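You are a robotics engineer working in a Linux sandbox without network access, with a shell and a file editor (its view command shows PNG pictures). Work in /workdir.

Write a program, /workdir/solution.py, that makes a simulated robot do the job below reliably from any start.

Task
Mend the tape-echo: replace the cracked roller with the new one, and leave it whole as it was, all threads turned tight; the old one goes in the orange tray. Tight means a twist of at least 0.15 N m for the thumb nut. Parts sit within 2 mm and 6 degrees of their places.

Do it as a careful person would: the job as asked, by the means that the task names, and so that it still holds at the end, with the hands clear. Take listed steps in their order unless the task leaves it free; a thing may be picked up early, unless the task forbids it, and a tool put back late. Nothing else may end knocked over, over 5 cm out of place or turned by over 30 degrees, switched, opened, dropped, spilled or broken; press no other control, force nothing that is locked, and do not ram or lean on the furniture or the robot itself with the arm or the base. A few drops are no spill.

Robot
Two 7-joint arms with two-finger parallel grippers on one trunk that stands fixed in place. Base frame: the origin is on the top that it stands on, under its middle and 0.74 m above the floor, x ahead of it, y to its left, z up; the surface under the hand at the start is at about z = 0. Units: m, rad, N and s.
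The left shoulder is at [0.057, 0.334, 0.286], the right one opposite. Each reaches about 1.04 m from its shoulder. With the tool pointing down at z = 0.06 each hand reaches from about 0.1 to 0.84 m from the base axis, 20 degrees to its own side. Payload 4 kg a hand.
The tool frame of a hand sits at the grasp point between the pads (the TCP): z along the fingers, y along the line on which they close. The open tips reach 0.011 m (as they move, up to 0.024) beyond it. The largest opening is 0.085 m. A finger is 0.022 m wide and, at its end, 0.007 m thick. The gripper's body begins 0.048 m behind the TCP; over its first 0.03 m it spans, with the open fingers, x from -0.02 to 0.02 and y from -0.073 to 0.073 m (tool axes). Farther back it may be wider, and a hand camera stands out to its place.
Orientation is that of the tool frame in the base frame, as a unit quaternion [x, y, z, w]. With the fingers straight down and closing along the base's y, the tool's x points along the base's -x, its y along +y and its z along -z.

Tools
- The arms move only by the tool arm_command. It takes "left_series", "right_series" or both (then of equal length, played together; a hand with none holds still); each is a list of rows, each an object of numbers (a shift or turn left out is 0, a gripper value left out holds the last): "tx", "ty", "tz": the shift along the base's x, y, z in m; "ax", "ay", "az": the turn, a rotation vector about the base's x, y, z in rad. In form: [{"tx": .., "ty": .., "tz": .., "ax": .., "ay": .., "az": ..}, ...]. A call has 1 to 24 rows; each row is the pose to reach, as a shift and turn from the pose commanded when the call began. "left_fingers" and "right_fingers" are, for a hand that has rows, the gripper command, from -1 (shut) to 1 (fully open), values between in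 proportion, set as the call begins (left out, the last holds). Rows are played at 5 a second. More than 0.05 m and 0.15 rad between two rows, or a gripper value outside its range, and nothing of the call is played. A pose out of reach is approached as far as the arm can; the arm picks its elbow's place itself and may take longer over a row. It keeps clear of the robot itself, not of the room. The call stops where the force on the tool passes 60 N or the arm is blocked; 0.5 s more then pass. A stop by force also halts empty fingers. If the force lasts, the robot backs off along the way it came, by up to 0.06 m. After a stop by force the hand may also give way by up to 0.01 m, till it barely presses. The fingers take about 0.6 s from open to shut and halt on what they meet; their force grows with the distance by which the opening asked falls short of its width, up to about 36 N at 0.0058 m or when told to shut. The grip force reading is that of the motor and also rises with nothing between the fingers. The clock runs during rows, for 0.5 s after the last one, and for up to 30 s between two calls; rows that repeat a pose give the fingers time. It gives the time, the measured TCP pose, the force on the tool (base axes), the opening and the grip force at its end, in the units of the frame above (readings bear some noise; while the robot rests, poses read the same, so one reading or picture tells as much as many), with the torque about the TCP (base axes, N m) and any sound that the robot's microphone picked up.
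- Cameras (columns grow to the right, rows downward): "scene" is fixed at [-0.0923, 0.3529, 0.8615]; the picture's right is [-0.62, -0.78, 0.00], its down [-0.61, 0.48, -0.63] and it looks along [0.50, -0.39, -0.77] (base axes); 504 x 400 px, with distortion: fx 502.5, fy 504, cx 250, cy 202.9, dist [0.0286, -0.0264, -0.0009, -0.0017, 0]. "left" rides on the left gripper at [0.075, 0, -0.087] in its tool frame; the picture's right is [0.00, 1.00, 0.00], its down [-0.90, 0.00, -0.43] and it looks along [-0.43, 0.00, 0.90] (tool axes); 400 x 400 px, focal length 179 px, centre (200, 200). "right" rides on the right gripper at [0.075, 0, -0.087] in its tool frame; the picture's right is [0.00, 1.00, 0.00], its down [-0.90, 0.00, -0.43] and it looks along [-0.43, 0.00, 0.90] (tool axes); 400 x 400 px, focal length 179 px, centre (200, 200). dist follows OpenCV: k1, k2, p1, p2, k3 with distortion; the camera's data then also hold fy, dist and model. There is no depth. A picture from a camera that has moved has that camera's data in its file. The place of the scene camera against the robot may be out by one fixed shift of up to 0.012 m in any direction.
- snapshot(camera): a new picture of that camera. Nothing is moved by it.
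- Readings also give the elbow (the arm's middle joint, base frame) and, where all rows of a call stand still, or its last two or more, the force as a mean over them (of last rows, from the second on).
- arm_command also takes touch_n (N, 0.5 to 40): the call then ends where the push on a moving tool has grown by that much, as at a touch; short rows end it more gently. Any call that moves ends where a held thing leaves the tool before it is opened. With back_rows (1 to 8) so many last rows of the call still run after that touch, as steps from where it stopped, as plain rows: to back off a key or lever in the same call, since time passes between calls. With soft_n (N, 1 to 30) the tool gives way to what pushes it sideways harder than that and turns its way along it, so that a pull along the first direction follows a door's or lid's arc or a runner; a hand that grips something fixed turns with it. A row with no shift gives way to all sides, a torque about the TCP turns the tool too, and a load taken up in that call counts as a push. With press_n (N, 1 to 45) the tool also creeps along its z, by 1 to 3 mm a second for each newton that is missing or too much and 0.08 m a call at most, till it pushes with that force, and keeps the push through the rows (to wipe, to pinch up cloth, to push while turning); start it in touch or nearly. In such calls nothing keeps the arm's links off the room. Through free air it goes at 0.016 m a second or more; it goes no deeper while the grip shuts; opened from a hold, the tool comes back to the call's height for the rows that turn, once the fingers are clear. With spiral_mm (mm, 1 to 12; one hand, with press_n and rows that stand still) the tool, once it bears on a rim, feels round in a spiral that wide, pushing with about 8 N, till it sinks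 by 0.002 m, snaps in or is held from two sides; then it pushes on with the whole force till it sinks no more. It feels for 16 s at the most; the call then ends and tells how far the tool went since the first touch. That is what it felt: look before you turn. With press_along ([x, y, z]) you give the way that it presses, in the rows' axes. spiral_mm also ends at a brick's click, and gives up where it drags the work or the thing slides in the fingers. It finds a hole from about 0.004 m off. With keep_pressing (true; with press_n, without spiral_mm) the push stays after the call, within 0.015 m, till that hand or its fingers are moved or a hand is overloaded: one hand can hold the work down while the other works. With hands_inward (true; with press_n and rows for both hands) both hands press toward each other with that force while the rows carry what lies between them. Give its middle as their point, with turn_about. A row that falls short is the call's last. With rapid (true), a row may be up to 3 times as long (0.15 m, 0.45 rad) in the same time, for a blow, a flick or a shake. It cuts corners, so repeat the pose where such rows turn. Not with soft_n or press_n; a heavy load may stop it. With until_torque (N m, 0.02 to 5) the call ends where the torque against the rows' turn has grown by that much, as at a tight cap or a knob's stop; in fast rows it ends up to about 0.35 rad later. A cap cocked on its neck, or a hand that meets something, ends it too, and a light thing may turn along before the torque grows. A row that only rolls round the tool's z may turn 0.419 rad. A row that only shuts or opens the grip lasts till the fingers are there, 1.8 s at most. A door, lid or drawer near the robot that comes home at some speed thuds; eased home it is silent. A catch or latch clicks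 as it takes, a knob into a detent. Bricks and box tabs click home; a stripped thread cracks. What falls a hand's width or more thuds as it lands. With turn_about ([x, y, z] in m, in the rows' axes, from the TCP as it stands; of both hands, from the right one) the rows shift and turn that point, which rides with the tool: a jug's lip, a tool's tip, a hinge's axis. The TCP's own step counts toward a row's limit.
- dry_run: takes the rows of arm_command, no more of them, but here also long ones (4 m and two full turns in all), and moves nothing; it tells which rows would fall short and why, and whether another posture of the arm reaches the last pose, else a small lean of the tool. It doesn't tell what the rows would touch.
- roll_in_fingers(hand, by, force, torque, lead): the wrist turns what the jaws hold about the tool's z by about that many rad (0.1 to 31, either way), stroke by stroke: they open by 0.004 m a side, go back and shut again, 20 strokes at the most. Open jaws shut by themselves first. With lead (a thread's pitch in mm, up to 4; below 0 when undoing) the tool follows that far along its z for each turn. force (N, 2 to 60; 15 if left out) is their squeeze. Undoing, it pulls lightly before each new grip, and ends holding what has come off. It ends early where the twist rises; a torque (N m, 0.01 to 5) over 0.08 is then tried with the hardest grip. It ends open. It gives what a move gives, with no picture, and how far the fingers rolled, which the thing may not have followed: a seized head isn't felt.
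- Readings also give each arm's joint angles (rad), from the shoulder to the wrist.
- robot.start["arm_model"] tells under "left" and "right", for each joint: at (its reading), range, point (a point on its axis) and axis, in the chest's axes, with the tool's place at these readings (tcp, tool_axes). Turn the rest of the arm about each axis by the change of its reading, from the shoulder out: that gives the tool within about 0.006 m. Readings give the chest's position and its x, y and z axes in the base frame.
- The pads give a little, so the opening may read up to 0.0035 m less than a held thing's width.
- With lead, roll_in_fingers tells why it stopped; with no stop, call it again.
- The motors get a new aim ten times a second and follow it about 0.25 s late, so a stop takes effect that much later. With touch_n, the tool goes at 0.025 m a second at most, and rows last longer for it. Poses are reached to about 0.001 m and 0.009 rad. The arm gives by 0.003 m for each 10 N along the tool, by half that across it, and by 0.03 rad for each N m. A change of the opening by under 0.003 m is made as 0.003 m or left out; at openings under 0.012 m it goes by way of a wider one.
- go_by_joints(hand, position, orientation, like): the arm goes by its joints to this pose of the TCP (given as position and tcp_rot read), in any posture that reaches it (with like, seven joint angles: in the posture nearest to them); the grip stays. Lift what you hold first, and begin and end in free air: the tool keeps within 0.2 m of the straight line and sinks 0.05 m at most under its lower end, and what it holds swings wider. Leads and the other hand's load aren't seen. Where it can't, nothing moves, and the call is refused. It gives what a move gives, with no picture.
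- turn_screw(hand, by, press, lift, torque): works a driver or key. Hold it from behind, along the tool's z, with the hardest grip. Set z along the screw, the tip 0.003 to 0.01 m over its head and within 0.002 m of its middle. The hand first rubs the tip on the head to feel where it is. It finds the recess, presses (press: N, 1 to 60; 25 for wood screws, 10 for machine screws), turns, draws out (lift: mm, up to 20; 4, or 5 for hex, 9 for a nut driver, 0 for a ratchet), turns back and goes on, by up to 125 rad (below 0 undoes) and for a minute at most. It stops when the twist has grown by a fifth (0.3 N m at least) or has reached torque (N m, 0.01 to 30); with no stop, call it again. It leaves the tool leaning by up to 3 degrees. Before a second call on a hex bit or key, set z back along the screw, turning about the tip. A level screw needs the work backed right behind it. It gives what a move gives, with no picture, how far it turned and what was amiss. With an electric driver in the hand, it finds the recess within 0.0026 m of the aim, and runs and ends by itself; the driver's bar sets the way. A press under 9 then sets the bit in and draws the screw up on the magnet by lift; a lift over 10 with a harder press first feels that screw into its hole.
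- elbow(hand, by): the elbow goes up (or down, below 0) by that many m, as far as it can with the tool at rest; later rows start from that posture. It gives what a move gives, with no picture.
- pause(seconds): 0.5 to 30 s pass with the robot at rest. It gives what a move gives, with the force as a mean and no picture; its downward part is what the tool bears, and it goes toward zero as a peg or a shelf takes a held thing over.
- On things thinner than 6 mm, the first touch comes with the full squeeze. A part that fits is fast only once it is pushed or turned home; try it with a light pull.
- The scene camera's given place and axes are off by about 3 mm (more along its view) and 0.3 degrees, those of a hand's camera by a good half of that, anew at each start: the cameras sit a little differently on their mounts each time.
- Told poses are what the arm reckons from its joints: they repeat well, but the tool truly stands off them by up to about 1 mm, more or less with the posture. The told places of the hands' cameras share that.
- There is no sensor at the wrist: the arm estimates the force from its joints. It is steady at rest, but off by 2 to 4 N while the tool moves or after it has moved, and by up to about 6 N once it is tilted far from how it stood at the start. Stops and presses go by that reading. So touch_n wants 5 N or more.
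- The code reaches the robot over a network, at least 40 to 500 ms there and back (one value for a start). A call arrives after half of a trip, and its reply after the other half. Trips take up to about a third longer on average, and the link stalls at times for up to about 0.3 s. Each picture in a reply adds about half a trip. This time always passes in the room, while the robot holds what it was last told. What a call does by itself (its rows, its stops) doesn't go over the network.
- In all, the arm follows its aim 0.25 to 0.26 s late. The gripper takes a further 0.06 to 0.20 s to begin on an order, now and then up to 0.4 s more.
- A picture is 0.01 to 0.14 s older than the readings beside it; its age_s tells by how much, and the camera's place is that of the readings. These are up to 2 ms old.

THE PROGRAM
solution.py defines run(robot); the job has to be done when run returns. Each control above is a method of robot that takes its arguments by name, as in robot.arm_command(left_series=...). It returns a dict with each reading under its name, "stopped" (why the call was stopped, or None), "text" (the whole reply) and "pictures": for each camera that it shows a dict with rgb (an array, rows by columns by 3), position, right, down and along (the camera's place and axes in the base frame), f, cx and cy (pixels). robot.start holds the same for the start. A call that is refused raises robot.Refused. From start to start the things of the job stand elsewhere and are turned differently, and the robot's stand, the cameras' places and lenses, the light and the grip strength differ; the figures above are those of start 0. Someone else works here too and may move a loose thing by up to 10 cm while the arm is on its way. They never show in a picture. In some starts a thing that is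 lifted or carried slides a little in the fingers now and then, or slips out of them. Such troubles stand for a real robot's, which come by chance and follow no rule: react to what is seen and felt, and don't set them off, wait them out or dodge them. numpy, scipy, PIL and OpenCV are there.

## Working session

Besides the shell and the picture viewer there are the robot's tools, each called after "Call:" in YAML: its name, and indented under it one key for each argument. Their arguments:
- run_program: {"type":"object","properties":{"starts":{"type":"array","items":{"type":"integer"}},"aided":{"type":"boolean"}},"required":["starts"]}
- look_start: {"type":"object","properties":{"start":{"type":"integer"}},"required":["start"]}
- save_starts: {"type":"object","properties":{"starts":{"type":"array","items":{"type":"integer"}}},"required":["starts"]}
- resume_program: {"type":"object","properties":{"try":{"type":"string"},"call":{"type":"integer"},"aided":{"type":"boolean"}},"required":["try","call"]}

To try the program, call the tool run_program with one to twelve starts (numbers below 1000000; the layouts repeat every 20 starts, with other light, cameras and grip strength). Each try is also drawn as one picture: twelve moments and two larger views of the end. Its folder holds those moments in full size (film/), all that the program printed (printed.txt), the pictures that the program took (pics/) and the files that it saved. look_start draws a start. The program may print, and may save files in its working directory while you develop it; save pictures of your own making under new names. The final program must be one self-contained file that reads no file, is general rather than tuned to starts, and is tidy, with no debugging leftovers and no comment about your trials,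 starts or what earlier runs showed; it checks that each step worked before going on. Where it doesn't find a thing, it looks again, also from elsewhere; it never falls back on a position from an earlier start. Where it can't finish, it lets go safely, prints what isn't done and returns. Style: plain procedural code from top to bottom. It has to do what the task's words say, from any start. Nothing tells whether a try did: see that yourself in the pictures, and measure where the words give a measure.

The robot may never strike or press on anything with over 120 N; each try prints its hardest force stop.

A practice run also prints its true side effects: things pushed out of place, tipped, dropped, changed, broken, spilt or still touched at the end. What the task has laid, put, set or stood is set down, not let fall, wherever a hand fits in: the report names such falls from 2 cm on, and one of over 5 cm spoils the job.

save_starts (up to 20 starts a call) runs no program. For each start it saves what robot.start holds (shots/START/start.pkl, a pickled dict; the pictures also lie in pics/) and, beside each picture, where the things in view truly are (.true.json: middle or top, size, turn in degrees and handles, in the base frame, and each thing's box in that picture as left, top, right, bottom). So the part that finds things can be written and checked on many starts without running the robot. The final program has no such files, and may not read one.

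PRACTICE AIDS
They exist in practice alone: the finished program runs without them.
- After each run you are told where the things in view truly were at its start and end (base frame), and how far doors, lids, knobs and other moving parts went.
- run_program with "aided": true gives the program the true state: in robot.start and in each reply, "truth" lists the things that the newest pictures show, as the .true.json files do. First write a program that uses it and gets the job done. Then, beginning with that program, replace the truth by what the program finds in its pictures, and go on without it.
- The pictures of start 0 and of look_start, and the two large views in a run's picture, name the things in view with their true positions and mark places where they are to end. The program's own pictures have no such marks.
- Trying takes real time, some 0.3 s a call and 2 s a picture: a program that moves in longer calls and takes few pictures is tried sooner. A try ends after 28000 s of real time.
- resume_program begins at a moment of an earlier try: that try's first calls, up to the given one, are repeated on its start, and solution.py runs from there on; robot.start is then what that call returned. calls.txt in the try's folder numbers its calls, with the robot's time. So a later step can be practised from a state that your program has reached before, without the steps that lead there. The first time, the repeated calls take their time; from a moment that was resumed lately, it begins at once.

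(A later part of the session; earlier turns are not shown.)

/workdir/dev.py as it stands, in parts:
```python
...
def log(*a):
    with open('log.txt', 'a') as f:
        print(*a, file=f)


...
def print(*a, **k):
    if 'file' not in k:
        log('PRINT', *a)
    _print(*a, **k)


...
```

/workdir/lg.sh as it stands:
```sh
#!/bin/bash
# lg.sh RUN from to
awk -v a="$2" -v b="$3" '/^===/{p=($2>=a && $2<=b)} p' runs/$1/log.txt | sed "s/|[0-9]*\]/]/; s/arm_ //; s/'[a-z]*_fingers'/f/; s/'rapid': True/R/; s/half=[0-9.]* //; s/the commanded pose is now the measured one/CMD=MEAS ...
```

Call:
run_program:
  starts: [61,63,69,76]
  aided: true

```text
start 61: the program ran to its end; ended at 630 s after 324 calls; force stops 0; side effects: none; picture: runs/014_start61/film.png
truly, at the start (base frame, m): new roller middle [0.404, 0.07, 0.015], turned -63.0 degrees; head cover middle [0.263, -0.03, 0.079], turned -90.0 degrees; thumb nut middle [0.263, 0.052, 0.105], turned -90.0 degrees; thumb nut middle [0.263, -0.112, 0.105], turned -90.0 degrees; orange tray top [0.37, -0.255, 0.013], turned -90.0 degrees; echo repeats knob middle [0.334, 0.04, 0.067], turned to 0.0 degrees (shut -135.0, open 135.0); echo speed knob middle [0.334, -0.03, 0.067], turned to 0.0 degrees (shut -135.0, open 135.0); echo blend knob middle [0.334, -0.1, 0.067], turned to 0.0 degrees (shut -135.0, open 135.0); tape echo middle [0.275, -0.03, 0.06], turned -90.0 degrees; leaflet middle [0.562, -0.04, 0.133], turned -92.0 degrees; green parts board middle [0.285, -0.03, 0.005], turned -90.0 degrees; scrap tray middle [0.37, -0.255, 0.021], turned -90.0 degrees
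truly, at the end (base frame, m): new roller middle [0.256, -0.075, 0.07], turned -88.0 degrees; head cover middle [0.263, -0.03, 0.079], turned -90.0 degrees; thumb nut middle [0.263, 0.051, 0.105], turned -35.0 degrees; thumb nut middle [0.262, -0.113, 0.105], turned -40.0 degrees; cracked roller middle [0.37, -0.255, 0.019], turned -63.0 degrees; orange tray top [0.37, -0.255, 0.013], turned -90.0 degrees; echo blend knob middle [0.333, -0.101, 0.067], turned to 0.0 degrees (shut -135.0, open 135.0); echo speed knob middle [0.333, -0.031, 0.067], turned to 0.0 degrees (shut -135.0, open 135.0); tape echo middle [0.274, -0.031, 0.06], turned -90.0 degrees; echo repeats knob middle [0.334, 0.039, 0.067], turned to 0.0 degrees (shut -135.0, open 135.0); green parts board middle [0.285, -0.03, 0.005], turned -90.0 degrees; scrap tray middle [0.37, -0.255, 0.021], turned -90.0 degrees; leaflet middle [0.562, -0.04, 0.133], turned -92.0 degrees
truly, parts that move: echo repeats knob turns from -135 (shut) to 135 (open) degrees: 0 at the start, 0 to 0 on the way, 0 at the end; echo speed knob turns from -135 (shut) to 135 (open) degrees: 0 at the start, 0 to 0 on the way, 0 at the end; echo blend knob turns from -135 (shut) to 135 (open) degrees: 0 at the start, 0 to 0 on the way, 0 at the end
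The echo is mended.
calls 324 clock 629.9

start 63: the program ran to its end; ended at 635 s after 314 calls; force stops 0; side effects: none; picture: runs/014_start63/film.png
truly, at the start (base frame, m): new roller middle [0.344, 0.244, 0.015], turned -5.0 degrees; head cover middle [0.263, 0.07, 0.079], turned -90.0 degrees; thumb nut middle [0.263, 0.152, 0.105], turned -90.0 degrees; thumb nut middle [0.263, -0.012, 0.105], turned -90.0 degrees; orange tray top [0.37, -0.155, 0.013], turned -90.0 degrees; echo blend knob middle [0.334, 0.0, 0.067], turned to 0.0 degrees (shut -135.0, open 135.0); leaflet middle [0.56, 0.044, 0.133], turned -88.0 degrees; echo repeats knob middle [0.334, 0.14, 0.067], turned to 0.0 degrees (shut -135.0, open 135.0); scrap tray middle [0.37, -0.155, 0.021], turned -90.0 degrees; echo speed knob middle [0.334, 0.07, 0.067], turned to 0.0 degrees (shut -135.0, open 135.0); tape echo middle [0.275, 0.07, 0.06], turned -90.0 degrees; green parts board middle [0.285, 0.07, 0.005], turned -90.0 degrees; drum tension gauge middle [0.81, 0.26, 0.112], turned -90.0 degrees; drum key middle [0.779, 0.399, 0.066], turned -70.0 degrees; board wiper middle [0.8, 0.0, 0.075], turned -10.0 degrees
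truly, at the end (base frame, m): head cover middle [0.263, 0.07, 0.079], turned -91.0 degrees; thumb nut middle [0.263, 0.152, 0.105], turned -39.0 degrees; thumb nut middle [0.263, -0.012, 0.105], turned -40.0 degrees; echo blend knob middle [0.334, 0.0, 0.067], turned to 0.0 degrees (shut -135.0, open 135.0); tape echo middle [0.275, 0.07, 0.06], turned -90.0 degrees; echo repeats knob middle [0.334, 0.14, 0.067], turned to 0.0 degrees (shut -135.0, open 135.0); green parts board middle [0.285, 0.07, 0.005], turned -90.0 degrees; scrap tray middle [0.37, -0.155, 0.021], turned -90.0 degrees; leaflet middle [0.56, 0.044, 0.133], turned -88.0 degrees
truly, parts that move: echo blend knob turns from -135 (shut) to 135 (open) degrees: 0 at the start, 0 to 0 on the way, 0 at the end; echo repeats knob turns from -135 (shut) to 135 (open) degrees: 0 at the start, 0 to 0 on the way, 0 at the end; echo speed knob turns from -135 (shut) to 135 (open) degrees: 0 at the start, 0 to 0 on the way, 0 at the end
The echo is mended.
calls 314 clock 635.1

start 69: the program ran to its end; ended at 635 s after 323 calls; force stops 0; side effects: none; picture: runs/014_start69/film.png
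truly, at the start (base frame, m): new roller middle [0.389, 0.229, 0.015], turned 12.0 degrees; head cover middle [0.263, 0.02, 0.079], turned -90.0 degrees; thumb nut middle [0.263, 0.102, 0.105], turned -90.0 degrees; thumb nut middle [0.263, -0.062, 0.105], turned -90.0 degrees; orange tray top [0.37, -0.205, 0.013], turned -90.0 degrees; echo repeats knob middle [0.334, 0.09, 0.067], turned to 0.0 degrees (shut -135.0, open 135.0); echo blend knob middle [0.334, -0.05, 0.067], turned to 0.0 degrees (shut -135.0, open 135.0); scrap tray middle [0.37, -0.205, 0.021], turned -90.0 degrees; echo speed knob middle [0.334, 0.02, 0.067], turned to 0.0 degrees (shut -135.0, open 135.0); leaflet middle [0.545, 0.055, 0.133], turned -90.0 degrees; tape echo middle [0.275, 0.02, 0.06], turned -90.0 degrees; green parts board middle [0.285, 0.02, 0.005], turned -90.0 degrees
truly, at the end (base frame, m): head cover middle [0.262, 0.019, 0.079], turned -90.0 degrees; thumb nut middle [0.261, 0.102, 0.105], turned -33.0 degrees; thumb nut middle [0.262, -0.062, 0.105], turned -30.0 degrees; cracked roller middle [0.37, -0.205, 0.019], turned -63.0 degrees; orange tray top [0.37, -0.205, 0.013], turned -90.0 degrees; echo blend knob middle [0.333, -0.05, 0.067], turned to -0.0 degrees (shut -135.0, open 135.0); echo speed knob middle [0.333, 0.02, 0.067], turned to -0.0 degrees (shut -135.0, open 135.0); tape echo middle [0.274, 0.02, 0.06], turned -90.0 degrees; echo repeats knob middle [0.332, 0.09, 0.067], turned to -0.0 degrees (shut -135.0, open 135.0); green parts board middle [0.285, 0.02, 0.005], turned -90.0 degrees; scrap tray middle [0.37, -0.205, 0.021], turned -90.0 degrees; leaflet middle [0.545, 0.055, 0.133], turned -90.0 degrees
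truly, parts that move: echo repeats knob turns from -135 (shut) to 135 (open) degrees: 0 at the start, 0 to 0 on the way, -0 at the end; echo blend knob turns from -135 (shut) to 135 (open) degrees: 0 at the start, 0 to 0 on the way, -0 at the end; echo speed knob turns from -135 (shut) to 135 (open) degrees: 0 at the start, 0 to 0 on the way, -0 at the end
The echo is mended.
calls 323 clock 635.4

start 76: the program ran to its end; ended at 751 s after 327 calls; force stops 0; side effects: none; picture: runs/014_start76/film.png
truly, at the start (base frame, m): new roller middle [0.47, 0.164, 0.015], turned 60.0 degrees; head cover middle [0.313, -0.03, 0.079], turned -90.0 degrees; thumb nut middle [0.313, 0.052, 0.105], turned -90.0 degrees; thumb nut middle [0.313, -0.112, 0.105], turned -90.0 degrees; orange tray top [0.42, -0.255, 0.013], turned -90.0 degrees; echo blend knob middle [0.384, -0.1, 0.067], turned to 0.0 degrees (shut -135.0, open 135.0); echo speed knob middle [0.384, -0.03, 0.067], turned to 0.0 degrees (shut -135.0, open 135.0); echo repeats knob middle [0.384, 0.04, 0.067], turned to 0.0 degrees (shut -135.0, open 135.0); scrap tray middle [0.42, -0.255, 0.021], turned -90.0 degrees; leaflet middle [0.609, -0.044, 0.133], turned -89.0 degrees; tape echo middle [0.325, -0.03, 0.06], turned -90.0 degrees; green parts board middle [0.335, -0.03, 0.005], turned -90.0 degrees
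truly, at the end (base frame, m): new roller middle [0.305, -0.076, 0.07], turned 34.0 degrees; head cover middle [0.312, -0.031, 0.079], turned -90.0 degrees; thumb nut middle [0.312, 0.051, 0.105], turned -36.0 degrees; thumb nut middle [0.312, -0.113, 0.105], turned -38.0 degrees; cracked roller middle [0.421, -0.255, 0.019], turned -63.0 degrees; orange tray top [0.42, -0.256, 0.013], turned -90.0 degrees; echo blend knob middle [0.383, -0.101, 0.067], turned to 0.0 degrees (shut -135.0, open 135.0); echo speed knob middle [0.383, -0.031, 0.067], turned to 0.0 degrees (shut -135.0, open 135.0); tape echo middle [0.324, -0.031, 0.06], turned -90.0 degrees; echo repeats knob middle [0.383, 0.039, 0.067], turned to 0.0 degrees (shut -135.0, open 135.0); green parts board middle [0.335, -0.031, 0.005], turned -90.0 degrees; scrap tray middle [0.42, -0.256, 0.021], turned -90.0 degrees; leaflet middle [0.609, -0.044, 0.133], turned -89.0 degrees
truly, parts that move: echo blend knob turns from -135 (shut) to 135 (open) degrees: 0 at the start, 0 to 0 on the way, 0 at the end; echo speed knob turns from -135 (shut) to 135 (open) degrees: 0 at the start, 0 to 0 on the way, 0 at the end; echo repeats knob turns from -135 (shut) to 135 (open) degrees: 0 at the start, 0 to 0 on the way, 0 at the end
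The echo is mended.
calls 327 clock 750.7
```

```bash
cd /workdir && for r in 014_start61 014_start63 014_start69 014_start76; do echo $r; grep -E "spiral|press_n|roll |None" runs/$r/log.txt | grep -v "err=None" | sed "s/|[0-9]*\]/]/; s/, /,/g" | cut -c1-250; grep -A1 -E "g=0.0 |g=0.00" runs/$r/log.txt | grep "touch_n': 6" | cut -c1-130; done; ./lg.sh 014_start76 10 11 200
```

```text
014_start61
   SEE s002 new roller half=0.265 -> [0.4044,0.0685,0.009,0.0] [None,0.52,None,None,None] err=[0.4,-1.5] true=([0.404,0.07,0.015],0) 5.4s
   SEE s006 left nut half=0.018 -> [0.2623,0.0517,0.098,0.0] [None,0.62] err=[-0.7,-0.3] true=([0.263,0.052,0.105],0) 0.1s
   SEE s007 left nut half=0.018 -> [0.2623,0.0517,0.098,0.0] [None,0.64] err=[-0.7,-0.3] true=([0.263,0.052,0.105],0) 0.1s
   SEE s008 right nut half=0.018 -> [0.2622,-0.1123,0.098,0.0] [None,0.63] err=[-0.8,-0.3] true=([0.263,-0.112,0.105],0) 0.1s
   SEE s009 right nut half=0.018 -> [0.2622,-0.1127,0.098,0.0] [None,0.62] err=[-0.8,-0.7] true=([0.263,-0.112,0.105],0) 0.1s
   SEE s018 old roller half=0.018 -> [0.2553,-0.0757,0.064,0.0] [None,0.58] err=[-0.7,-0.7] true=([0.256,-0.075,0.07],0) 0.1s
   SEE s019 old roller half=0.018 -> [0.2557,-0.0757,0.064,0.0] [None,0.56] err=[-0.3,-0.7] true=([0.256,-0.075,0.07],0) 0.1s
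   SEE s028 new roller half=0.167 -> [0.3897,-0.0195,0.009,0.0] [None,0.55,None,None,None] err=[-0.3,-0.5] true=([0.39,-0.019,0.015],0) 1.5s
178 [330.2] arm_ r n1 [0.2563,-0.0757,0.0889] y=-26.9 l=0.3 F=[-1.8,-0.2,3.0] g=0.0282 ff=36.4 {'press_n': 9,'spiral_mm': 5} ['the right tool went since the first touch: [-0.0005,0.0002,-0.0219]','stopped in row 1 (right hand): it sank and bears agai
   SEE s031 new roller half=0.018 -> [0.2559,-0.0753,0.064,0.0] [None,0.63] err=[-0.1,-0.3] true=([0.256,-0.075,0.07],0) 0.1s
   SEE s032 new roller half=0.018 -> [0.2559,-0.0753,0.064,0.0] [None,0.63] err=[-0.1,-0.3] true=([0.256,-0.075,0.07],0) 0.1s
   SEE s033 spacer half=0.018 -> [0.2065,-0.0256,0.059,0.0] [None,0.74] err=[-1.5,0.4] true=([0.208,-0.026,0.062],0) 0.1s
   SEE s034 spacer half=0.018 -> [0.2061,-0.026,0.059,0.0] [None,0.73] err=[-1.9,0.0] true=([0.208,-0.026,0.062],0) 0.1s
199 [353.8] arm_ r n1 [0.2543,-0.0757,0.1003] y=-27.1 l=0.2 F=[-1.0,0.1,2.1] g=0.0176 ff=37.2 {'press_n': 9,'spiral_mm': 5} ['the right tool went since the first touch: [-0.0027,0.0005,-0.011]','stopped in row 1 (right hand): it sank and bears again,
   SEE s037 cap half=0.018 -> [0.2084,-0.0656,0.059,0.0] [None,0.7] err=[0.4,0.4] true=([0.208,-0.066,0.064],0) 0.1s
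   SEE s038 cap half=0.018 -> [0.2084,-0.066,0.059,0.0] [None,0.71] err=[0.4,0.0] true=([0.208,-0.066,0.064],0) 0.1s
   SEE s045 left nut half=0.018 -> [0.2073,0.0497,0.059,0.0] [None,0.54] err=[-0.7,-0.3] true=([0.208,0.05,0.066],0) 0.1s
   SEE s046 left nut half=0.018 -> [0.2069,0.0493,0.059,0.0] [None,0.52] err=[-1.1,-0.7] true=([0.208,0.05,0.066],0) 0.1s
282 [514.8] roll r n0 [0.2624,0.0516,0.1227] y=-83.4 l=0.2 F=[-0.9,0.5,-0.5] g=0.0352 ff=0.0 {'by': 10,'torque': 0.22,'lead': 1.0} ['fingers rolled: 0.0','strokes: 2','stopped: the twist at the wrist rose to the torque asked for']
   SEE s047 right nut half=0.018 -> [0.206,-0.1103,0.059,0.0] [None,0.54] err=[-1.0,-0.3] true=([0.207,-0.11,0.066],0) 0.1s
   SEE s048 right nut half=0.018 -> [0.2064,-0.1107,0.059,0.0] [None,0.53] err=[-0.6,-0.7] true=([0.207,-0.11,0.066],0) 0.1s
318 [622.6] roll r n0 [0.2621,-0.114,0.1248] y=-86.4 l=0.3 F=[-1.1,-1.0,0.6] g=0.0352 ff=0.0 {'by': 10,'torque': 0.22,'lead': 1.0} ['fingers rolled: 0.017','strokes: 2','stopped: the twist at the wrist rose to the torque asked for']
248 [407.3|1754] arm_ r n7 [0.2628, -0.0308, 0.1219] y=-90.0 l=0.2 F=[-1.4, -0.7, 1.9] g=0.0 ff=26.8 {'touch_n': 6} ["stopped in r
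285 [519.3|1991] arm_ r n8 [0.2617, 0.0519, 0.1359] y=-83.4 l=0.2 F=[-1.2, -1.2, 1.2] g=0.0 ff=28.5 {'touch_n': 6} ["stopped in ro
321 [626.7|2198] arm_ r n8 [0.2613, -0.1141, 0.1361] y=-86.4 l=0.4 F=[-1.6, -1.0, 1.5] g=0.0 ff=27.0 {'touch_n': 6} ["stopped in r
014_start63
   SEE s002 new roller half=0.265 -> [0.342,0.2431,0.009,0.0] [None,0.45,None,None] err=[-2.0,-0.9] true=([0.344,0.244,0.015],0) 4.1s
   SEE s006 left nut half=0.018 -> [0.2621,0.1523,0.098,0.0] [None,0.65] err=[-0.9,0.3] true=([0.263,0.152,0.105],0) 0.1s
   SEE s007 left nut half=0.018 -> [0.2625,0.1523,0.098,0.0] [None,0.67] err=[-0.5,0.3] true=([0.263,0.152,0.105],0) 0.1s
   SEE s008 right nut half=0.018 -> [0.2621,-0.0113,0.098,0.0] [None,0.63] err=[-0.9,0.7] true=([0.263,-0.012,0.105],0) 0.1s
   SEE s009 right nut half=0.018 -> [0.2621,-0.0117,0.098,0.0] [None,0.67] err=[-0.9,0.3] true=([0.263,-0.012,0.105],0) 0.1s
   SEE s018 old roller half=0.018 -> [0.2551,0.0259,0.064,0.0] [None,0.6] err=[0.1,0.9] true=([0.255,0.025,0.07],0) 0.1s
   SEE s019 old roller half=0.018 -> [0.2551,0.0255,0.064,0.0] [None,0.61] err=[0.1,0.5] true=([0.255,0.025,0.07],0) 0.1s
   SEE s030 spacer half=0.018 -> [0.2064,0.0749,0.059,0.0] [None,0.72] err=[-1.6,-0.1] true=([0.208,0.075,0.062],0) 0.1s
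   SEE s031 spacer half=0.018 -> [0.2064,0.0753,0.059,0.0] [None,0.72] err=[-1.6,0.3] true=([0.208,0.075,0.062],0) 0.1s
188 [346.7] arm_ l n1 [0.2541,0.0257,0.1] y=-27.2 l=0.1 F=[-2.1,1.7,1.0] g=0.0177 ff=41.8 {'press_n': 9,'spiral_mm': 5} ['the left tool went since the first touch: [-0.0007,0.0004,-0.0104]','stopped in row 1 (left hand): it sank and bears again,or is
   SEE s034 cap half=0.018 -> [0.2071,0.0341,0.059,0.0] [None,0.71] err=[0.1,0.1] true=([0.207,0.034,0.064],0) 0.1s
   SEE s035 cap half=0.018 -> [0.2075,0.0341,0.059,0.0] [None,0.73] err=[0.5,0.1] true=([0.207,0.034,0.064],0) 0.1s
   SEE s042 left nut half=0.018 -> [0.2059,0.1305,0.059,0.0] [None,0.54] err=[-1.1,0.5] true=([0.207,0.13,0.066],0) 0.1s
   SEE s043 left nut half=0.018 -> [0.2063,0.1305,0.059,0.0] [None,0.57] err=[-0.7,0.5] true=([0.207,0.13,0.066],0) 0.1s
271 [507.9] roll l n0 [0.2628,0.1516,0.1237] y=81.9 l=0.3 F=[-1.5,0.8,1.8] g=0.0357 ff=0.1 {'by': 10,'torque': 0.22,'lead': 1.0} ['fingers rolled: 0.017','strokes: 2','stopped: the twist at the wrist rose to the torque asked for']
   SEE s044 right nut half=0.018 -> [0.2075,-0.0099,0.059,0.0] [None,0.54] err=[-0.5,0.1] true=([0.208,-0.01,0.066],0) 0.1s
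   SEE s045 right nut half=0.018 -> [0.2075,-0.0095,0.059,0.0] [None,0.5] err=[-0.5,0.5] true=([0.208,-0.01,0.066],0) 0.1s
289 [533.4] arm_ l n1 [0.2629,-0.0111,0.129] y=243.2 l=0.1 F=[-1.5,1.6,1.5] g=0.0235 ff=42.0 {'press_n': 9,'spiral_mm': 5} ['the left tool went since the first touch: [0.0,0.0001,-0.0052]','stopped in row 1 (left hand): it sank and bears again,or is 
308 [627.1] roll l n0 [0.2635,-0.0107,0.1238] y=61.3 l=0.1 F=[-0.6,1.8,0.2] g=0.0364 ff=0.1 {'by': 10,'torque': 0.22,'lead': 1.0} ['fingers rolled: 0.262','strokes: 2','stopped: the twist at the wrist rose to the torque asked for']
237 [401.6|1734] arm_ l n8 [0.2618, 0.0704, 0.1217] y=89.5 l=0.2 F=[-2.4, 1.5, 0.6] g=0.0 ff=31.3 {'touch_n': 6} ["stopped in row 
274 [512.3|1960] arm_ l n8 [0.2632, 0.1521, 0.1356] y=81.9 l=0.1 F=[-2.4, 1.5, 2.7] g=0.0 ff=32.1 {'touch_n': 6} ["stopped in row 
311 [631.7|2198] arm_ l n8 [0.263, -0.0102, 0.1357] y=61.4 l=0.0 F=[-1.5, 2.2, -0.6] g=0.0 ff=30.6 {'touch_n': 6} ["stopped in row
014_start69
   SEE s006 left nut half=0.018 -> [0.2622,0.1017,0.098,0.0] [None,0.68] err=[-0.8,-0.3] true=([0.263,0.102,0.105],0) 0.1s
   SEE s007 left nut half=0.018 -> [0.2618,0.1021,0.098,0.0] [None,0.7] err=[-1.2,0.1] true=([0.263,0.102,0.105],0) 0.1s
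   SEE s008 right nut half=0.018 -> [0.262,-0.0619,0.098,0.0] [None,0.72] err=[-1.0,0.1] true=([0.263,-0.062,0.105],0) 0.1s
   SEE s009 right nut half=0.018 -> [0.2616,-0.0619,0.098,0.0] [None,0.68] err=[-1.4,0.1] true=([0.263,-0.062,0.105],0) 0.1s
   SEE s018 old roller half=0.018 -> [0.2547,-0.0248,0.064,0.0] [None,0.62] err=[-0.3,0.2] true=([0.255,-0.025,0.07],0) 0.1s
   SEE s019 old roller half=0.018 -> [0.2547,-0.0248,0.064,0.0] [None,0.62] err=[-0.3,0.2] true=([0.255,-0.025,0.07],0) 0.1s
   SEE s029 new roller half=0.168 -> [0.3883,0.2284,0.009,0.0] [None,0.57,None] err=[-0.7,-0.6] true=([0.389,0.229,0.015],0) 1.4s
176 [324.4] arm_ l n1 [0.2548,-0.025,0.0885] y=-26.7 l=0.3 F=[0.6,-0.1,3.4] g=0.0272 ff=37.1 {'press_n': 9,'spiral_mm': 5} ['the left tool went since the first touch: [-0.0004,0.0006,-0.0223]','stopped in row 1 (left hand): it sank and bears again,or
   SEE s032 new roller half=0.018 -> [0.2544,-0.025,0.064,0.0] [None,0.65] err=[-0.6,0.0] true=([0.255,-0.025,0.07],0) 0.1s
   SEE s034 spacer half=0.018 -> [0.2051,0.0238,0.059,0.0] [None,0.73] err=[-0.9,0.8] true=([0.206,0.023,0.062],0) 0.1s
   SEE s035 spacer half=0.018 -> [0.2051,0.0238,0.059,0.0] [None,0.74] err=[-0.9,0.8] true=([0.206,0.023,0.062],0) 0.1s
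197 [347.7] arm_ l n1 [0.2539,-0.024,0.1001] y=-26.6 l=0.4 F=[-1.1,-2.3,3.9] g=0.0175 ff=36.4 {'press_n': 9,'spiral_mm': 5} ['the left tool went since the first touch: [-0.0017,0.0018,-0.0101]','stopped in row 1 (left hand): it sank and bears again,o
   SEE s038 cap half=0.018 -> [0.2073,-0.0166,0.059,0.0] [None,0.74] err=[-0.7,0.4] true=([0.208,-0.017,0.064],0) 0.1s
   SEE s039 cap half=0.018 -> [0.2069,-0.0162,0.059,0.0] [None,0.72] err=[-1.1,0.8] true=([0.208,-0.017,0.064],0) 0.1s
   SEE s046 left nut half=0.018 -> [0.2068,0.0998,0.059,0.0] [None,0.59] err=[-0.2,-0.2] true=([0.207,0.1,0.066],0) 0.1s
   SEE s047 left nut half=0.018 -> [0.2064,0.0998,0.059,0.0] [None,0.58] err=[-0.6,-0.2] true=([0.207,0.1,0.066],0) 0.1s
280 [506.9] roll l n0 [0.2615,0.1022,0.1254] y=70.2 l=0.4 F=[0.4,-2.0,3.0] g=0.0365 ff=0.1 {'by': 10,'torque': 0.22,'lead': 1.0} ['fingers rolled: 0.035','strokes: 2','stopped: the twist at the wrist rose to the torque asked for']
   SEE s048 right nut half=0.018 -> [0.2066,-0.0602,0.059,0.0] [None,0.6] err=[-1.4,-0.2] true=([0.208,-0.06,0.066],0) 0.1s
   SEE s049 right nut half=0.018 -> [0.2066,-0.0602,0.059,0.0] [None,0.66] err=[-1.4,-0.2] true=([0.208,-0.06,0.066],0) 0.1s
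298 [536.0] arm_ l n1 [0.262,-0.0614,0.1301] y=243.1 l=0.9 F=[0.2,-0.8,2.3] g=0.024 ff=36.8 {'press_n': 9,'spiral_mm': 5} ['the left tool went since the first touch: [-0.0005,0.0004,-0.005]','stopped in row 1 (left hand): it sank and bears again,or i
317 [627.8] roll l n0 [0.2623,-0.0614,0.1221] y=73.4 l=0.2 F=[-0.8,-2.0,2.3] g=0.0352 ff=0.0 {'by': 10,'torque': 0.22,'lead': 1.0} ['fingers rolled: 0.035','strokes: 2','stopped: the twist at the wrist rose to the torque asked for']
246 [401.5|1762] arm_ l n7 [0.261, 0.019, 0.1217] y=90.5 l=0.3 F=[-1.0, -2.0, 3.7] g=0.0 ff=26.9 {'touch_n': 6} ["stopped in row 7
283 [511.1|1996] arm_ l n8 [0.2606, 0.102, 0.136] y=70.3 l=0.1 F=[-0.3, -0.5, 3.5] g=0.0 ff=26.7 {'touch_n': 6} ["stopped in row 8
320 [632.1|2231] arm_ l n8 [0.2626, -0.0619, 0.1358] y=73.4 l=0.2 F=[0.3, -1.6, 2.7] g=0.0 ff=27.9 {'touch_n': 6} ["stopped in row
014_start76
   SEE s006 left nut half=0.018 -> [0.3118,0.0518,0.098,0.0] [None,0.6] err=[-1.2,-0.2] true=([0.313,0.052,0.105],0) 0.1s
   SEE s007 left nut half=0.018 -> [0.3118,0.0514,0.098,0.0] [None,0.53] err=[-1.2,-0.6] true=([0.313,0.052,0.105],0) 0.1s
   SEE s008 right nut half=0.018 -> [0.312,-0.1122,0.098,0.0] [None,0.56] err=[-1.0,-0.2] true=([0.313,-0.112,0.105],0) 0.1s
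   SEE s009 right nut half=0.018 -> [0.312,-0.1122,0.098,0.0] [None,0.56] err=[-1.0,-0.2] true=([0.313,-0.112,0.105],0) 0.1s
   SEE s018 old roller half=0.018 -> [0.3057,-0.0752,0.064,0.0] [None,0.55] err=[-0.3,0.8] true=([0.306,-0.076,0.07],0) 0.1s
   SEE s019 old roller half=0.018 -> [0.3057,-0.0752,0.064,0.0] [None,0.57] err=[-0.3,0.8] true=([0.306,-0.076,0.07],0) 0.1s
   SEE s031 new roller half=0.169 -> [0.469,0.1637,0.009,0.0] [None,0.55,None,None] err=[-1.0,-0.3] true=([0.47,0.164,0.015],0) 2.0s
   SEE s032 new roller half=0.018 -> [0.4694,0.1641,0.009,0.0] [None,0.76] err=[-0.6,0.1] true=([0.47,0.164,0.015],0) 0.1s
   SEE s033 new roller half=0.018 -> [0.469,0.1641,0.009,0.0] [None,0.74] err=[-1.0,0.1] true=([0.47,0.164,0.015],0) 0.1s
180 [397.6] arm_ r n1 [0.3057,-0.0756,0.0894] y=-26.7 l=0.2 F=[1.0,-1.5,2.8] g=0.0281 ff=41.1 {'press_n': 9,'spiral_mm': 5} ['the right tool went since the first touch: [-0.0008,-0.001,-0.0225]','stopped in row 1 (right hand): it sank and bears again
   SEE s034 new roller half=0.018 -> [0.3053,-0.0756,0.064,0.0] [None,0.64] err=[-0.7,0.4] true=([0.306,-0.076,0.07],0) 0.1s
   SEE s035 new roller half=0.018 -> [0.3049,-0.0756,0.064,0.0] [None,0.64] err=[-1.1,0.4] true=([0.306,-0.076,0.07],0) 0.1s
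   SEE s036 spacer half=0.018 -> [0.2568,-0.0256,0.059,0.0] [None,0.73] err=[-2.2,0.4] true=([0.259,-0.026,0.062],0) 0.1s
   SEE s037 spacer half=0.018 -> [0.2572,-0.0256,0.059,0.0] [None,0.74] err=[-1.8,0.4] true=([0.259,-0.026,0.062],0) 0.1s
201 [428.2] arm_ r n1 [0.3044,-0.0748,0.1007] y=-27.1 l=0.3 F=[2.7,1.4,4.0] g=0.0175 ff=41.2 {'press_n': 9,'spiral_mm': 5} ['the right tool went since the first touch: [-0.0021,0.0008,-0.0113]','stopped in row 1 (right hand): it sank and bears again,
   SEE s040 cap half=0.018 -> [0.2584,-0.0656,0.059,0.0] [None,0.72] err=[-0.6,0.4] true=([0.259,-0.066,0.064],0) 0.1s
   SEE s041 cap half=0.018 -> [0.2584,-0.0652,0.059,0.0] [None,0.71] err=[-0.6,0.8] true=([0.259,-0.066,0.064],0) 0.1s
   SEE s048 left nut half=0.018 -> [0.2564,0.0503,0.059,0.0] [None,0.46] err=[-1.6,0.3] true=([0.258,0.05,0.066],0) 0.1s
   SEE s049 left nut half=0.018 -> [0.2568,0.0503,0.059,0.0] [None,0.46] err=[-1.2,0.3] true=([0.258,0.05,0.066],0) 0.1s
284 [613.1] roll r n0 [0.3122,0.0509,0.1248] y=-83.1 l=0.1 F=[1.3,1.0,2.8] g=0.0353 ff=0.0 {'by': 10,'torque': 0.22,'lead': 1.0} ['fingers rolled: 0.0','strokes: 2','stopped: the twist at the wrist rose to the torque asked for']
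   SEE s050 right nut half=0.018 -> [0.2554,-0.1101,0.059,0.0] [None,0.44] err=[-1.6,-0.1] true=([0.257,-0.11,0.066],0) 0.1s
   SEE s051 right nut half=0.018 -> [0.2554,-0.1097,0.059,0.0] [None,0.44] err=[-1.6,0.3] true=([0.257,-0.11,0.066],0) 0.1s
302 [646.9] arm_ r n1 [0.3124,-0.1135,0.1281] y=76.7 l=0.3 F=[0.1,-0.9,2.7] g=0.0232 ff=41.2 {'press_n': 9,'spiral_mm': 5} ['the right tool went since the first touch: [0.0001,0.0,-0.0009]','stopped in row 1 (right hand): it sank and bears again,or i
321 [741.2] roll r n0 [0.3117,-0.1138,0.1245] y=-86.8 l=0.3 F=[2.9,-0.5,1.0] g=0.0353 ff=0.0 {'by': 10,'torque': 0.22,'lead': 1.0} ['fingers rolled: 0.035','strokes: 2','stopped: the twist at the wrist rose to the torque asked for']
250 [495.8|1859] arm_ r n8 [0.3127, -0.0312, 0.1219] y=-90.2 l=0.3 F=[1.3, -1.0, 5.0] g=0.0 ff=30.9 {'touch_n': 6} ["stopped in ro
287 [618.3|2109] arm_ r n8 [0.3124, 0.0505, 0.1361] y=-83.1 l=0.0 F=[-0.3, -2.2, 2.8] g=0.0 ff=29.8 {'touch_n': 6} ["stopped in ro
324 [746.3|2369] arm_ r n8 [0.3117, -0.1135, 0.1361] y=-86.8 l=0.1 F=[2.5, 0.6, 2.4] g=0.0 ff=29.9 {'touch_n': 6} ["stopped in row
=== 10 put the new roller on (after call 153)
154 [348.2] r n1 [0.419,-0.2538,0.1701] y=0.2 l=0.5 F=[1.3,0.8,0.6] g=0.0851 ff=0.1  
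155 [351.1] r n6 [0.4553,-0.0314,0.1704] y=0.1 l=0.4 F=[1.6,2.0,1.2] g=0.0851 ff=0.1 {f: 1.0} 
   SEE s026 new roller -> None [None,None,None,None] err=None true=([0.47,0.164,0.015],0) 2.0s
157 [354.6] r n1 [0.4551,-0.0315,0.17] y=0.1 l=0.3 F=[1.4,1.4,0.6] g=0.0851 ff=0.1 {f: 1.0} 
   SEE s027 new roller -> None [None,None,None,None] err=None true=([0.47,0.164,0.015],0) 1.8s
159 [359.3] r n4 [0.3152,-0.0305,0.1694] y=0.1 l=0.2 F=[2.3,0.0,3.2] g=0.0851 ff=0.0 {f: 1.0} 
   SEE s028 new roller -> None [None,None,None,None] err=None true=([0.47,0.164,0.015],0) 1.9s
161 [363.8] r n5 [0.4549,-0.1812,0.1701] y=-0.3 l=0.2 F=[1.2,1.0,2.7] g=0.0851 ff=0.1 {f: 1.0} 
   SEE s029 new roller -> None [None,None,None,None,None] err=None true=([0.47,0.164,0.015],0) 2.3s
163 [368.1] r n4 [0.4548,-0.03,0.17] y=-0.3 l=0.1 F=[2.4,-0.9,2.7] g=0.0851 ff=0.0 {f: 1.0} 
   SEE s030 new roller -> None [None,None,None,None] err=None true=([0.47,0.164,0.015],0) 2.1s
165 [372.3] r n4 [0.4546,0.12,0.1696] y=-0.3 l=0.1 F=[1.5,-0.9,3.2] g=0.0851 ff=0.1 {f: 1.0} 
   SEE s031 new roller -> [0.469,0.1637,0.009,0.0] [None,0.55,None,None] err=[-1.0,-0.3] true=([0.47,0.164,0.015],0) 2.0s
167 [375.9] r n2 [0.469,0.1631,0.1499] y=0.2 l=0.1 F=[1.6,-1.0,0.9] g=0.0433 ff=0.0 {f: 0.03} 
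168 [377.3] r n2 [0.4692,0.1641,0.0661] y=0.2 l=0.2 F=[1.8,1.0,1.1] g=0.0433 ff=0.1 {f: 0.03} 
   SEE s032 new roller -> [0.4694,0.1641,0.009,0.0] [None,0.76] err=[-0.6,0.1] true=([0.47,0.164,0.015],0) 0.1s
170 [379.1] r n1 [0.4689,0.1642,0.0659] y=-0.2 l=0.3 F=[1.5,1.7,0.6] g=0.0433 ff=0.1 {f: 0.03} 
   SEE s033 new roller -> [0.469,0.1641,0.009,0.0] [None,0.74] err=[-1.0,0.1] true=([0.47,0.164,0.015],0) 0.1s
172 [381.2] r n1 [0.4694,0.164,0.0539] y=-0.1 l=0.4 F=[3.2,1.1,2.0] g=0.0391 ff=0.0 {f: -0.07} 
173 [383.2] r n5 [0.4699,0.164,0.0344] y=-0.1 l=0.3 F=[2.6,0.9,1.5] g=0.0391 ff=0.1 {'touch_n': 10} 
174 [384.7] r n2 [0.4697,0.164,0.0342] y=-0.1 l=0.4 F=[2.2,0.6,1.8] g=0.0281 ff=41.1 {f: -1.0} 
175 [386.1] r n3 [0.4689,0.164,0.0623] y=-0.1 l=0.4 F=[1.8,0.7,0.8] g=0.0281 ff=40.9  
176 [387.4] r n2 [0.469,0.163,0.123] y=-0.1 l=0.1 F=[2.6,2.3,1.2] g=0.0281 ff=41.1  
177 [389.6] r n7 [0.3054,-0.0756,0.1234] y=-26.9 l=0.1 F=[1.8,1.0,0.4] g=0.0281 ff=40.6  
178 [390.8] r n1 [0.3064,-0.0758,0.1204] y=-26.8 l=0.0 F=[0.6,1.0,0.9] g=0.0281 ff=40.6  
179 [392.7] r n10 [0.3063,-0.0745,0.1117] y=-26.8 l=0.0 F=[-0.5,-0.9,1.2] g=0.0281 ff=40.9 {'touch_n': 13} ["stopped in row 5 (right hand): the force on the tool changed by as much as was asked; the c
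180 [397.6] r n1 [0.3057,-0.0756,0.0894] y=-26.7 l=0.2 F=[1.0,-1.5,2.8] g=0.0281 ff=41.1 {'press_n': 9,'spiral_mm': 5} ['the right tool went since the first touch: [-0.0008,-0.001,-0.0225]','stopped i
181 [399.1] r n2 [0.3057,-0.0756,0.0893] y=-26.7 l=0.2 F=[1.2,-1.4,1.9] g=0.0395 ff=0.1 {f: -0.07} 
182 [400.2] r n1 [0.3054,-0.076,0.1194] y=-26.8 l=0.3 F=[-0.2,0.4,-0.3] g=0.0395 ff=0.0  
183 [401.7] r n1 [0.3059,-0.0754,0.1205] y=-26.8 l=0.3 F=[-0.2,-0.3,-0.4] g=0.0437 ff=0.0 {f: 0.03} 
   SEE s034 new roller -> [0.3053,-0.0756,0.064,0.0] [None,0.64] err=[-0.7,0.4] true=([0.306,-0.076,0.07],0) 0.1s
185 [403.4] r n1 [0.3057,-0.0756,0.1208] y=-27.2 l=0.1 F=[0.2,0.5,1.5] g=0.0437 ff=0.0 {f: 0.03} 
   SEE s035 new roller -> [0.3049,-0.0756,0.064,0.0] [None,0.64] err=[-1.1,0.4] true=([0.306,-0.076,0.07],0) 0.1s
=== 11 put the spacer back (after call 186)
187 [405.2] r n1 [0.305,-0.0754,0.1496] y=-27.1 l=0.1 F=[1.7,0.5,1.2] g=0.0437 ff=0.3  
188 [406.9] r n4 [0.2571,-0.0254,0.1503] y=-0.1 l=0.4 F=[4.2,-0.6,1.4] g=0.035 ff=0.0 {f: -0.19} 
189 [407.9] r n1 [0.2573,-0.0253,0.1092] y=-0.2 l=0.3 F=[2.4,1.4,2.3] g=0.035 ff=0.1 {f: -0.19} 
   SEE s036 spacer -> [0.2568,-0.0256,0.059,0.0] [None,0.73] err=[-2.2,0.4] true=([0.259,-0.026,0.062],0) 0.1s
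191 [409.7] r n1 [0.2573,-0.0252,0.1102] y=0.3 l=0.2 F=[2.1,1.0,2.4] g=0.035 ff=0.1 {f: -0.19} 
   SEE s037 spacer -> [0.2572,-0.0256,0.059,0.0] [None,0.74] err=[-1.8,0.4] true=([0.259,-0.026,0.062],0) 0.1s
193 [411.9] r n1 [0.2572,-0.0258,0.1036] y=0.3 l=0.3 F=[2.6,0.9,3.0] g=0.0308 ff=0.1 {f: -0.28} 
194 [413.9] r n6 [0.257,-0.0256,0.0834] y=-0.3 l=0.3 F=[1.0,0.3,-0.5] g=0.0308 ff=0.0 {'touch_n': 10} 
195 [415.4] r n2 [0.2569,-0.0256,0.0835] y=-0.3 l=0.3 F=[0.9,0.5,-0.2] g=0.0175 ff=41.4 {f: -1.0} 
196 [416.9] r n3 [0.257,-0.0251,0.1117] y=-0.3 l=0.1 F=[0.6,-0.5,-0.5] g=0.0175 ff=41.2  
197 [417.9] r n1 [0.2572,-0.0257,0.1224] y=-0.2 l=0.5 F=[1.4,1.1,0.5] g=0.0175 ff=41.0  
198 [419.7] r n4 [0.3067,-0.0754,0.1224] y=-26.6 l=0.3 F=[0.6,2.5,2.4] g=0.0175 ff=40.7  
199 [420.9] r n1 [0.306,-0.0756,0.1203] y=-27.1 l=0.2 F=[1.8,1.3,2.2] g=0.0175 ff=40.8  
200 [422.8] r n7 [0.3063,-0.0756,0.1117] y=-27.1 l=0.2 F=[1.6,1.8,3.4] g=0.0175 ff=40.7 {'touch_n': 13} ["stopped in row 5 (right hand): the force on the tool changed by as much as was asked; the comm
201 [428.2] r n1 [0.3044,-0.0748,0.1007] y=-27.1 l=0.3 F=[2.7,1.4,4.0] g=0.0175 ff=41.2 {'press_n': 9,'spiral_mm': 5} ['the right tool went since the first touch: [-0.0021,0.0008,-0.0113]','stopped in
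202 [429.7] r n2 [0.3044,-0.0748,0.1006] y=-27.1 l=0.3 F=[2.8,1.5,3.3] g=0.0308 ff=0.0 {f: -0.28} 
203 [430.9] r n1 [0.3045,-0.0742,0.1309] y=-27.1 l=0.3 F=[1.6,1.3,-0.4] g=0.0308 ff=0.0  
204 [432.5] r n1 [0.3045,-0.0746,0.1266] y=-27.1 l=0.2 F=[2.0,1.9,2.1] g=0.0346 ff=0.0 {f: -0.19} 
   SEE s038 spacer -> [0.306,-0.0764,0.076,0.0] [0.56,0.64] err=[0.0,-0.4] true=([0.306,-0.076,0.079],0) 0.1s
206 [434.2] r n1 [0.3059,-0.0763,0.1268] y=-27.1 l=0.2 F=[1.0,2.6,1.6] g=0.0346 ff=0.1 {f: -0.19} 
   SEE s039 spacer -> [0.306,-0.076,0.076,0.0] [0.56,0.66] err=[0.0,-0.0] true=([0.306,-0.076,0.079],0) 0.1s
```

View /workdir/runs/014_start76/film.png

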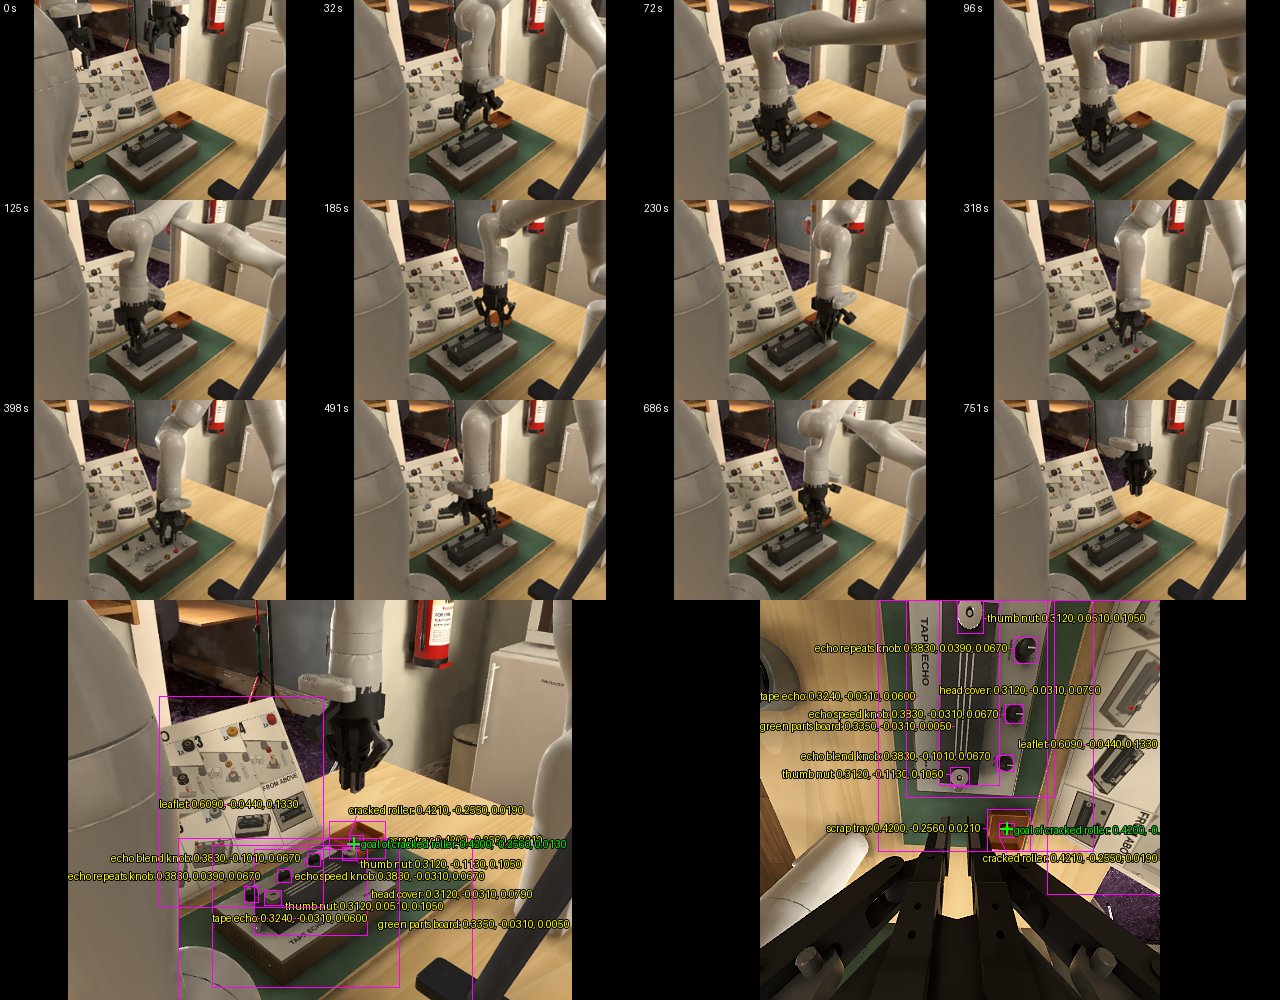

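```bash
cd /workdir && grep -h "SEE" runs/014*/log.txt | grep "half=0.018" | grep -E "\[0\.[0-9]+, 0\.[0-9]+\] err" | sed "s/, /,/g" | awk '{print $3,$4,$(NF-4),$(NF-3)}' | sort | head -70; cat > slides.py <<'EOF'
import re,glob,sys
for d in sorted(glob.glob('runs/0*')):
    if d[5:8]<sys.argv[1]: continue
    try: L=open(d+'/log.txt').read().split('\n')
    except: continue
    out=[];prev=None;step=None
    for l in L:
        if l.startswith('==='): step=l.split()[1]
        m=re.match(r'\d+ \[.*?\] \S+ . n\d+ \[(.*?)\] .*?g=(\S+) ff=(\S+)',l)
        if l.startswith('PRINT') and 'calls' not in l and 'mended' not in l: out.append('\n    '+l+'\n')
        if not m: continue
        z=float(m[1].split(',')[2]);g=float(m[2]);ff=float(m[3])
        if prev and prev[2]>10 and ff<5 and prev[1]>0.005 and ' n2 ' in l: out.append(f'{step}:{prev[0]*1000:.1f}')
        prev=(z,g,ff)
    print(d[5:],' '.join(out))
EOF
python3 slides.py 012
```

```text
cap half=0.018 [0.254,-0.0248,0.082,0.0] [0.49,0.64]
cap half=0.018 [0.2543,-0.0248,0.082,0.0] [0.47,0.59]
cap half=0.018 [0.2544,-0.0248,0.082,0.0] [0.5,0.65]
cap half=0.018 [0.2547,-0.0244,0.082,0.0] [0.46,0.6]
cap half=0.018 [0.2547,0.0259,0.082,0.0] [0.46,0.6]
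cap half=0.018 [0.2549,-0.0757,0.082,0.0] [0.55,0.63]
cap half=0.018 [0.255,0.0252,0.082,0.0] [0.48,0.62]
cap half=0.018 [0.255,0.0252,0.082,0.0] [0.49,0.62]
cap half=0.018 [0.2551,0.0251,0.082,0.0] [0.49,0.57]
cap half=0.018 [0.2552,-0.0753,0.082,0.0] [0.6,0.64]
cap half=0.018 [0.2553,-0.0757,0.082,0.0] [0.58,0.64]
cap half=0.018 [0.2556,-0.0757,0.082,0.0] [0.61,0.65]
cap half=0.018 [0.3047,-0.0747,0.082,0.0] [0.53,0.58]
cap half=0.018 [0.3051,-0.0747,0.082,0.0] [0.53,0.57]
cap half=0.018 [0.3053,-0.0752,0.082,0.0] [0.56,0.58]
cap half=0.018 [0.3057,-0.0748,0.082,0.0] [0.55,0.59]
new roller [0.2548,-0.025,0.064,0.0] [0.26,0.64]
new roller [0.2552,0.0255,0.064,0.0] [0.25,0.65]
new roller [0.2552,0.0255,0.064,0.0] [0.26,0.65]
spacer half=0.018 [0.2547,0.0259,0.076,0.0] [0.52,0.61]
spacer half=0.018 [0.2551,-0.0252,0.076,0.0] [0.6,0.68]
spacer half=0.018 [0.2551,-0.0256,0.076,0.0] [0.6,0.63]
spacer half=0.018 [0.2551,-0.026,0.076,0.0] [0.58,0.68]
spacer half=0.018 [0.2553,-0.0753,0.076,0.0] [0.52,0.6]
spacer half=0.018 [0.2553,-0.0757,0.076,0.0] [0.53,0.58]
spacer half=0.018 [0.2553,0.0241,0.076,0.0] [0.55,0.67]
spacer half=0.018 [0.2553,0.0245,0.076,0.0] [0.58,0.71]
spacer half=0.018 [0.2555,-0.0256,0.076,0.0] [0.54,0.6]
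spacer half=0.018 [0.2555,0.0255,0.076,0.0] [0.52,0.61]
spacer half=0.018 [0.2559,-0.0765,0.076,0.0] [0.58,0.68]
spacer half=0.018 [0.2563,-0.0765,0.076,0.0] [0.59,0.68]
spacer half=0.018 [0.3049,-0.0748,0.076,0.0] [0.51,0.59]
spacer half=0.018 [0.3053,-0.0744,0.076,0.0] [0.53,0.61]
spacer half=0.018 [0.306,-0.076,0.076,0.0] [0.56,0.66]
spacer half=0.018 [0.306,-0.0764,0.076,0.0] [0.56,0.64]
012_start20 3:84.7 4:84.9 5:45.4 6:83.6 7:83.3 8:38.0 9:89.0 10:100.4 11:105.8 12:95.8 
    PRINT Stopped: the right nut is not in its seat. Not done: screw the right nut on.

012_start22 3:124.1 4:87.7 5:46.3 6:84.4 7:83.2 8:38.0 9:89.1 10:100.2 
    PRINT Trying again: the fingers met something on the way to the cap.
 11:106.2 12:106.4 
    PRINT Trying again: the cover is not in its seat.
 12:88.0
012_start28 3:85.7 4:123.9 5:45.5 6:84.1 7:84.0 8:38.4 9:89.6 10:102.1 
    PRINT Trying again: the spacer is not in its seat.
 10:101.1 
    PRINT Trying again: the spacer is not in its seat.
 10:100.7 
    PRINT Trying again: the spacer is not in its seat.
 10:100.7 
    PRINT Trying again: the spacer is not in its seat.
 10:100.5 
    PRINT Trying again: the spacer is not in its seat.
 10:100.8 
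    PRINT Trying again: the spacer is not in its seat.
 
    PRINT Stopped: the spacer could not be brought to its place. Not done: put the spacer back, press the cap on, put the cover back, screw the left nut on, screw the right nut on.

012_start37 3:84.1 4:85.3 5:45.1 6:83.7 7:83.2 8:37.9 9:88.5 10:100.3 
    PRINT Trying again: the fingers met something on the way to the cap.
 11:105.9 12:96.7
013_start31 3:85.6 4:85.5 5:44.8 6:83.4 7:83.2 8:37.7 9:89.4 10:100.2 11:105.8 12:95.6
013_start42 3:84.2 4:85.8 5:45.0 6:83.9 7:33.5 8:37.7 9:88.5 10:100.3 11:106.2 12:97.4
013_start45 3:85.1 4:85.0 5:44.9 6:83.2 7:83.8 8:38.4 9:89.3 10:100.5 11:105.9 12:99.7
013_start48 3:85.0 4:35.2 5:45.1 6:84.4 7:83.3 8:37.8 9:89.7 10:100.1 11:106.6 12:96.4
014_start61 3:84.9 4:85.3 6:45.7 7:83.6 8:83.4 9:38.3 10:88.9 11:100.3 12:105.8 13:96.6
014_start63 3:85.0 4:85.0 6:45.1 7:83.4 8:83.1 9:37.7 10:88.8 11:100.0 12:106.2 13:96.0
014_start69 3:84.9 4:85.1 6:44.5 7:83.3 8:83.0 9:38.6 10:88.5 11:100.1 12:106.2 13:95.7
014_start76 3:85.5 4:84.7 6:45.5 7:83.5 8:83.2 9:37.8 10:89.4 11:100.7 12:105.8 13:95.8
```

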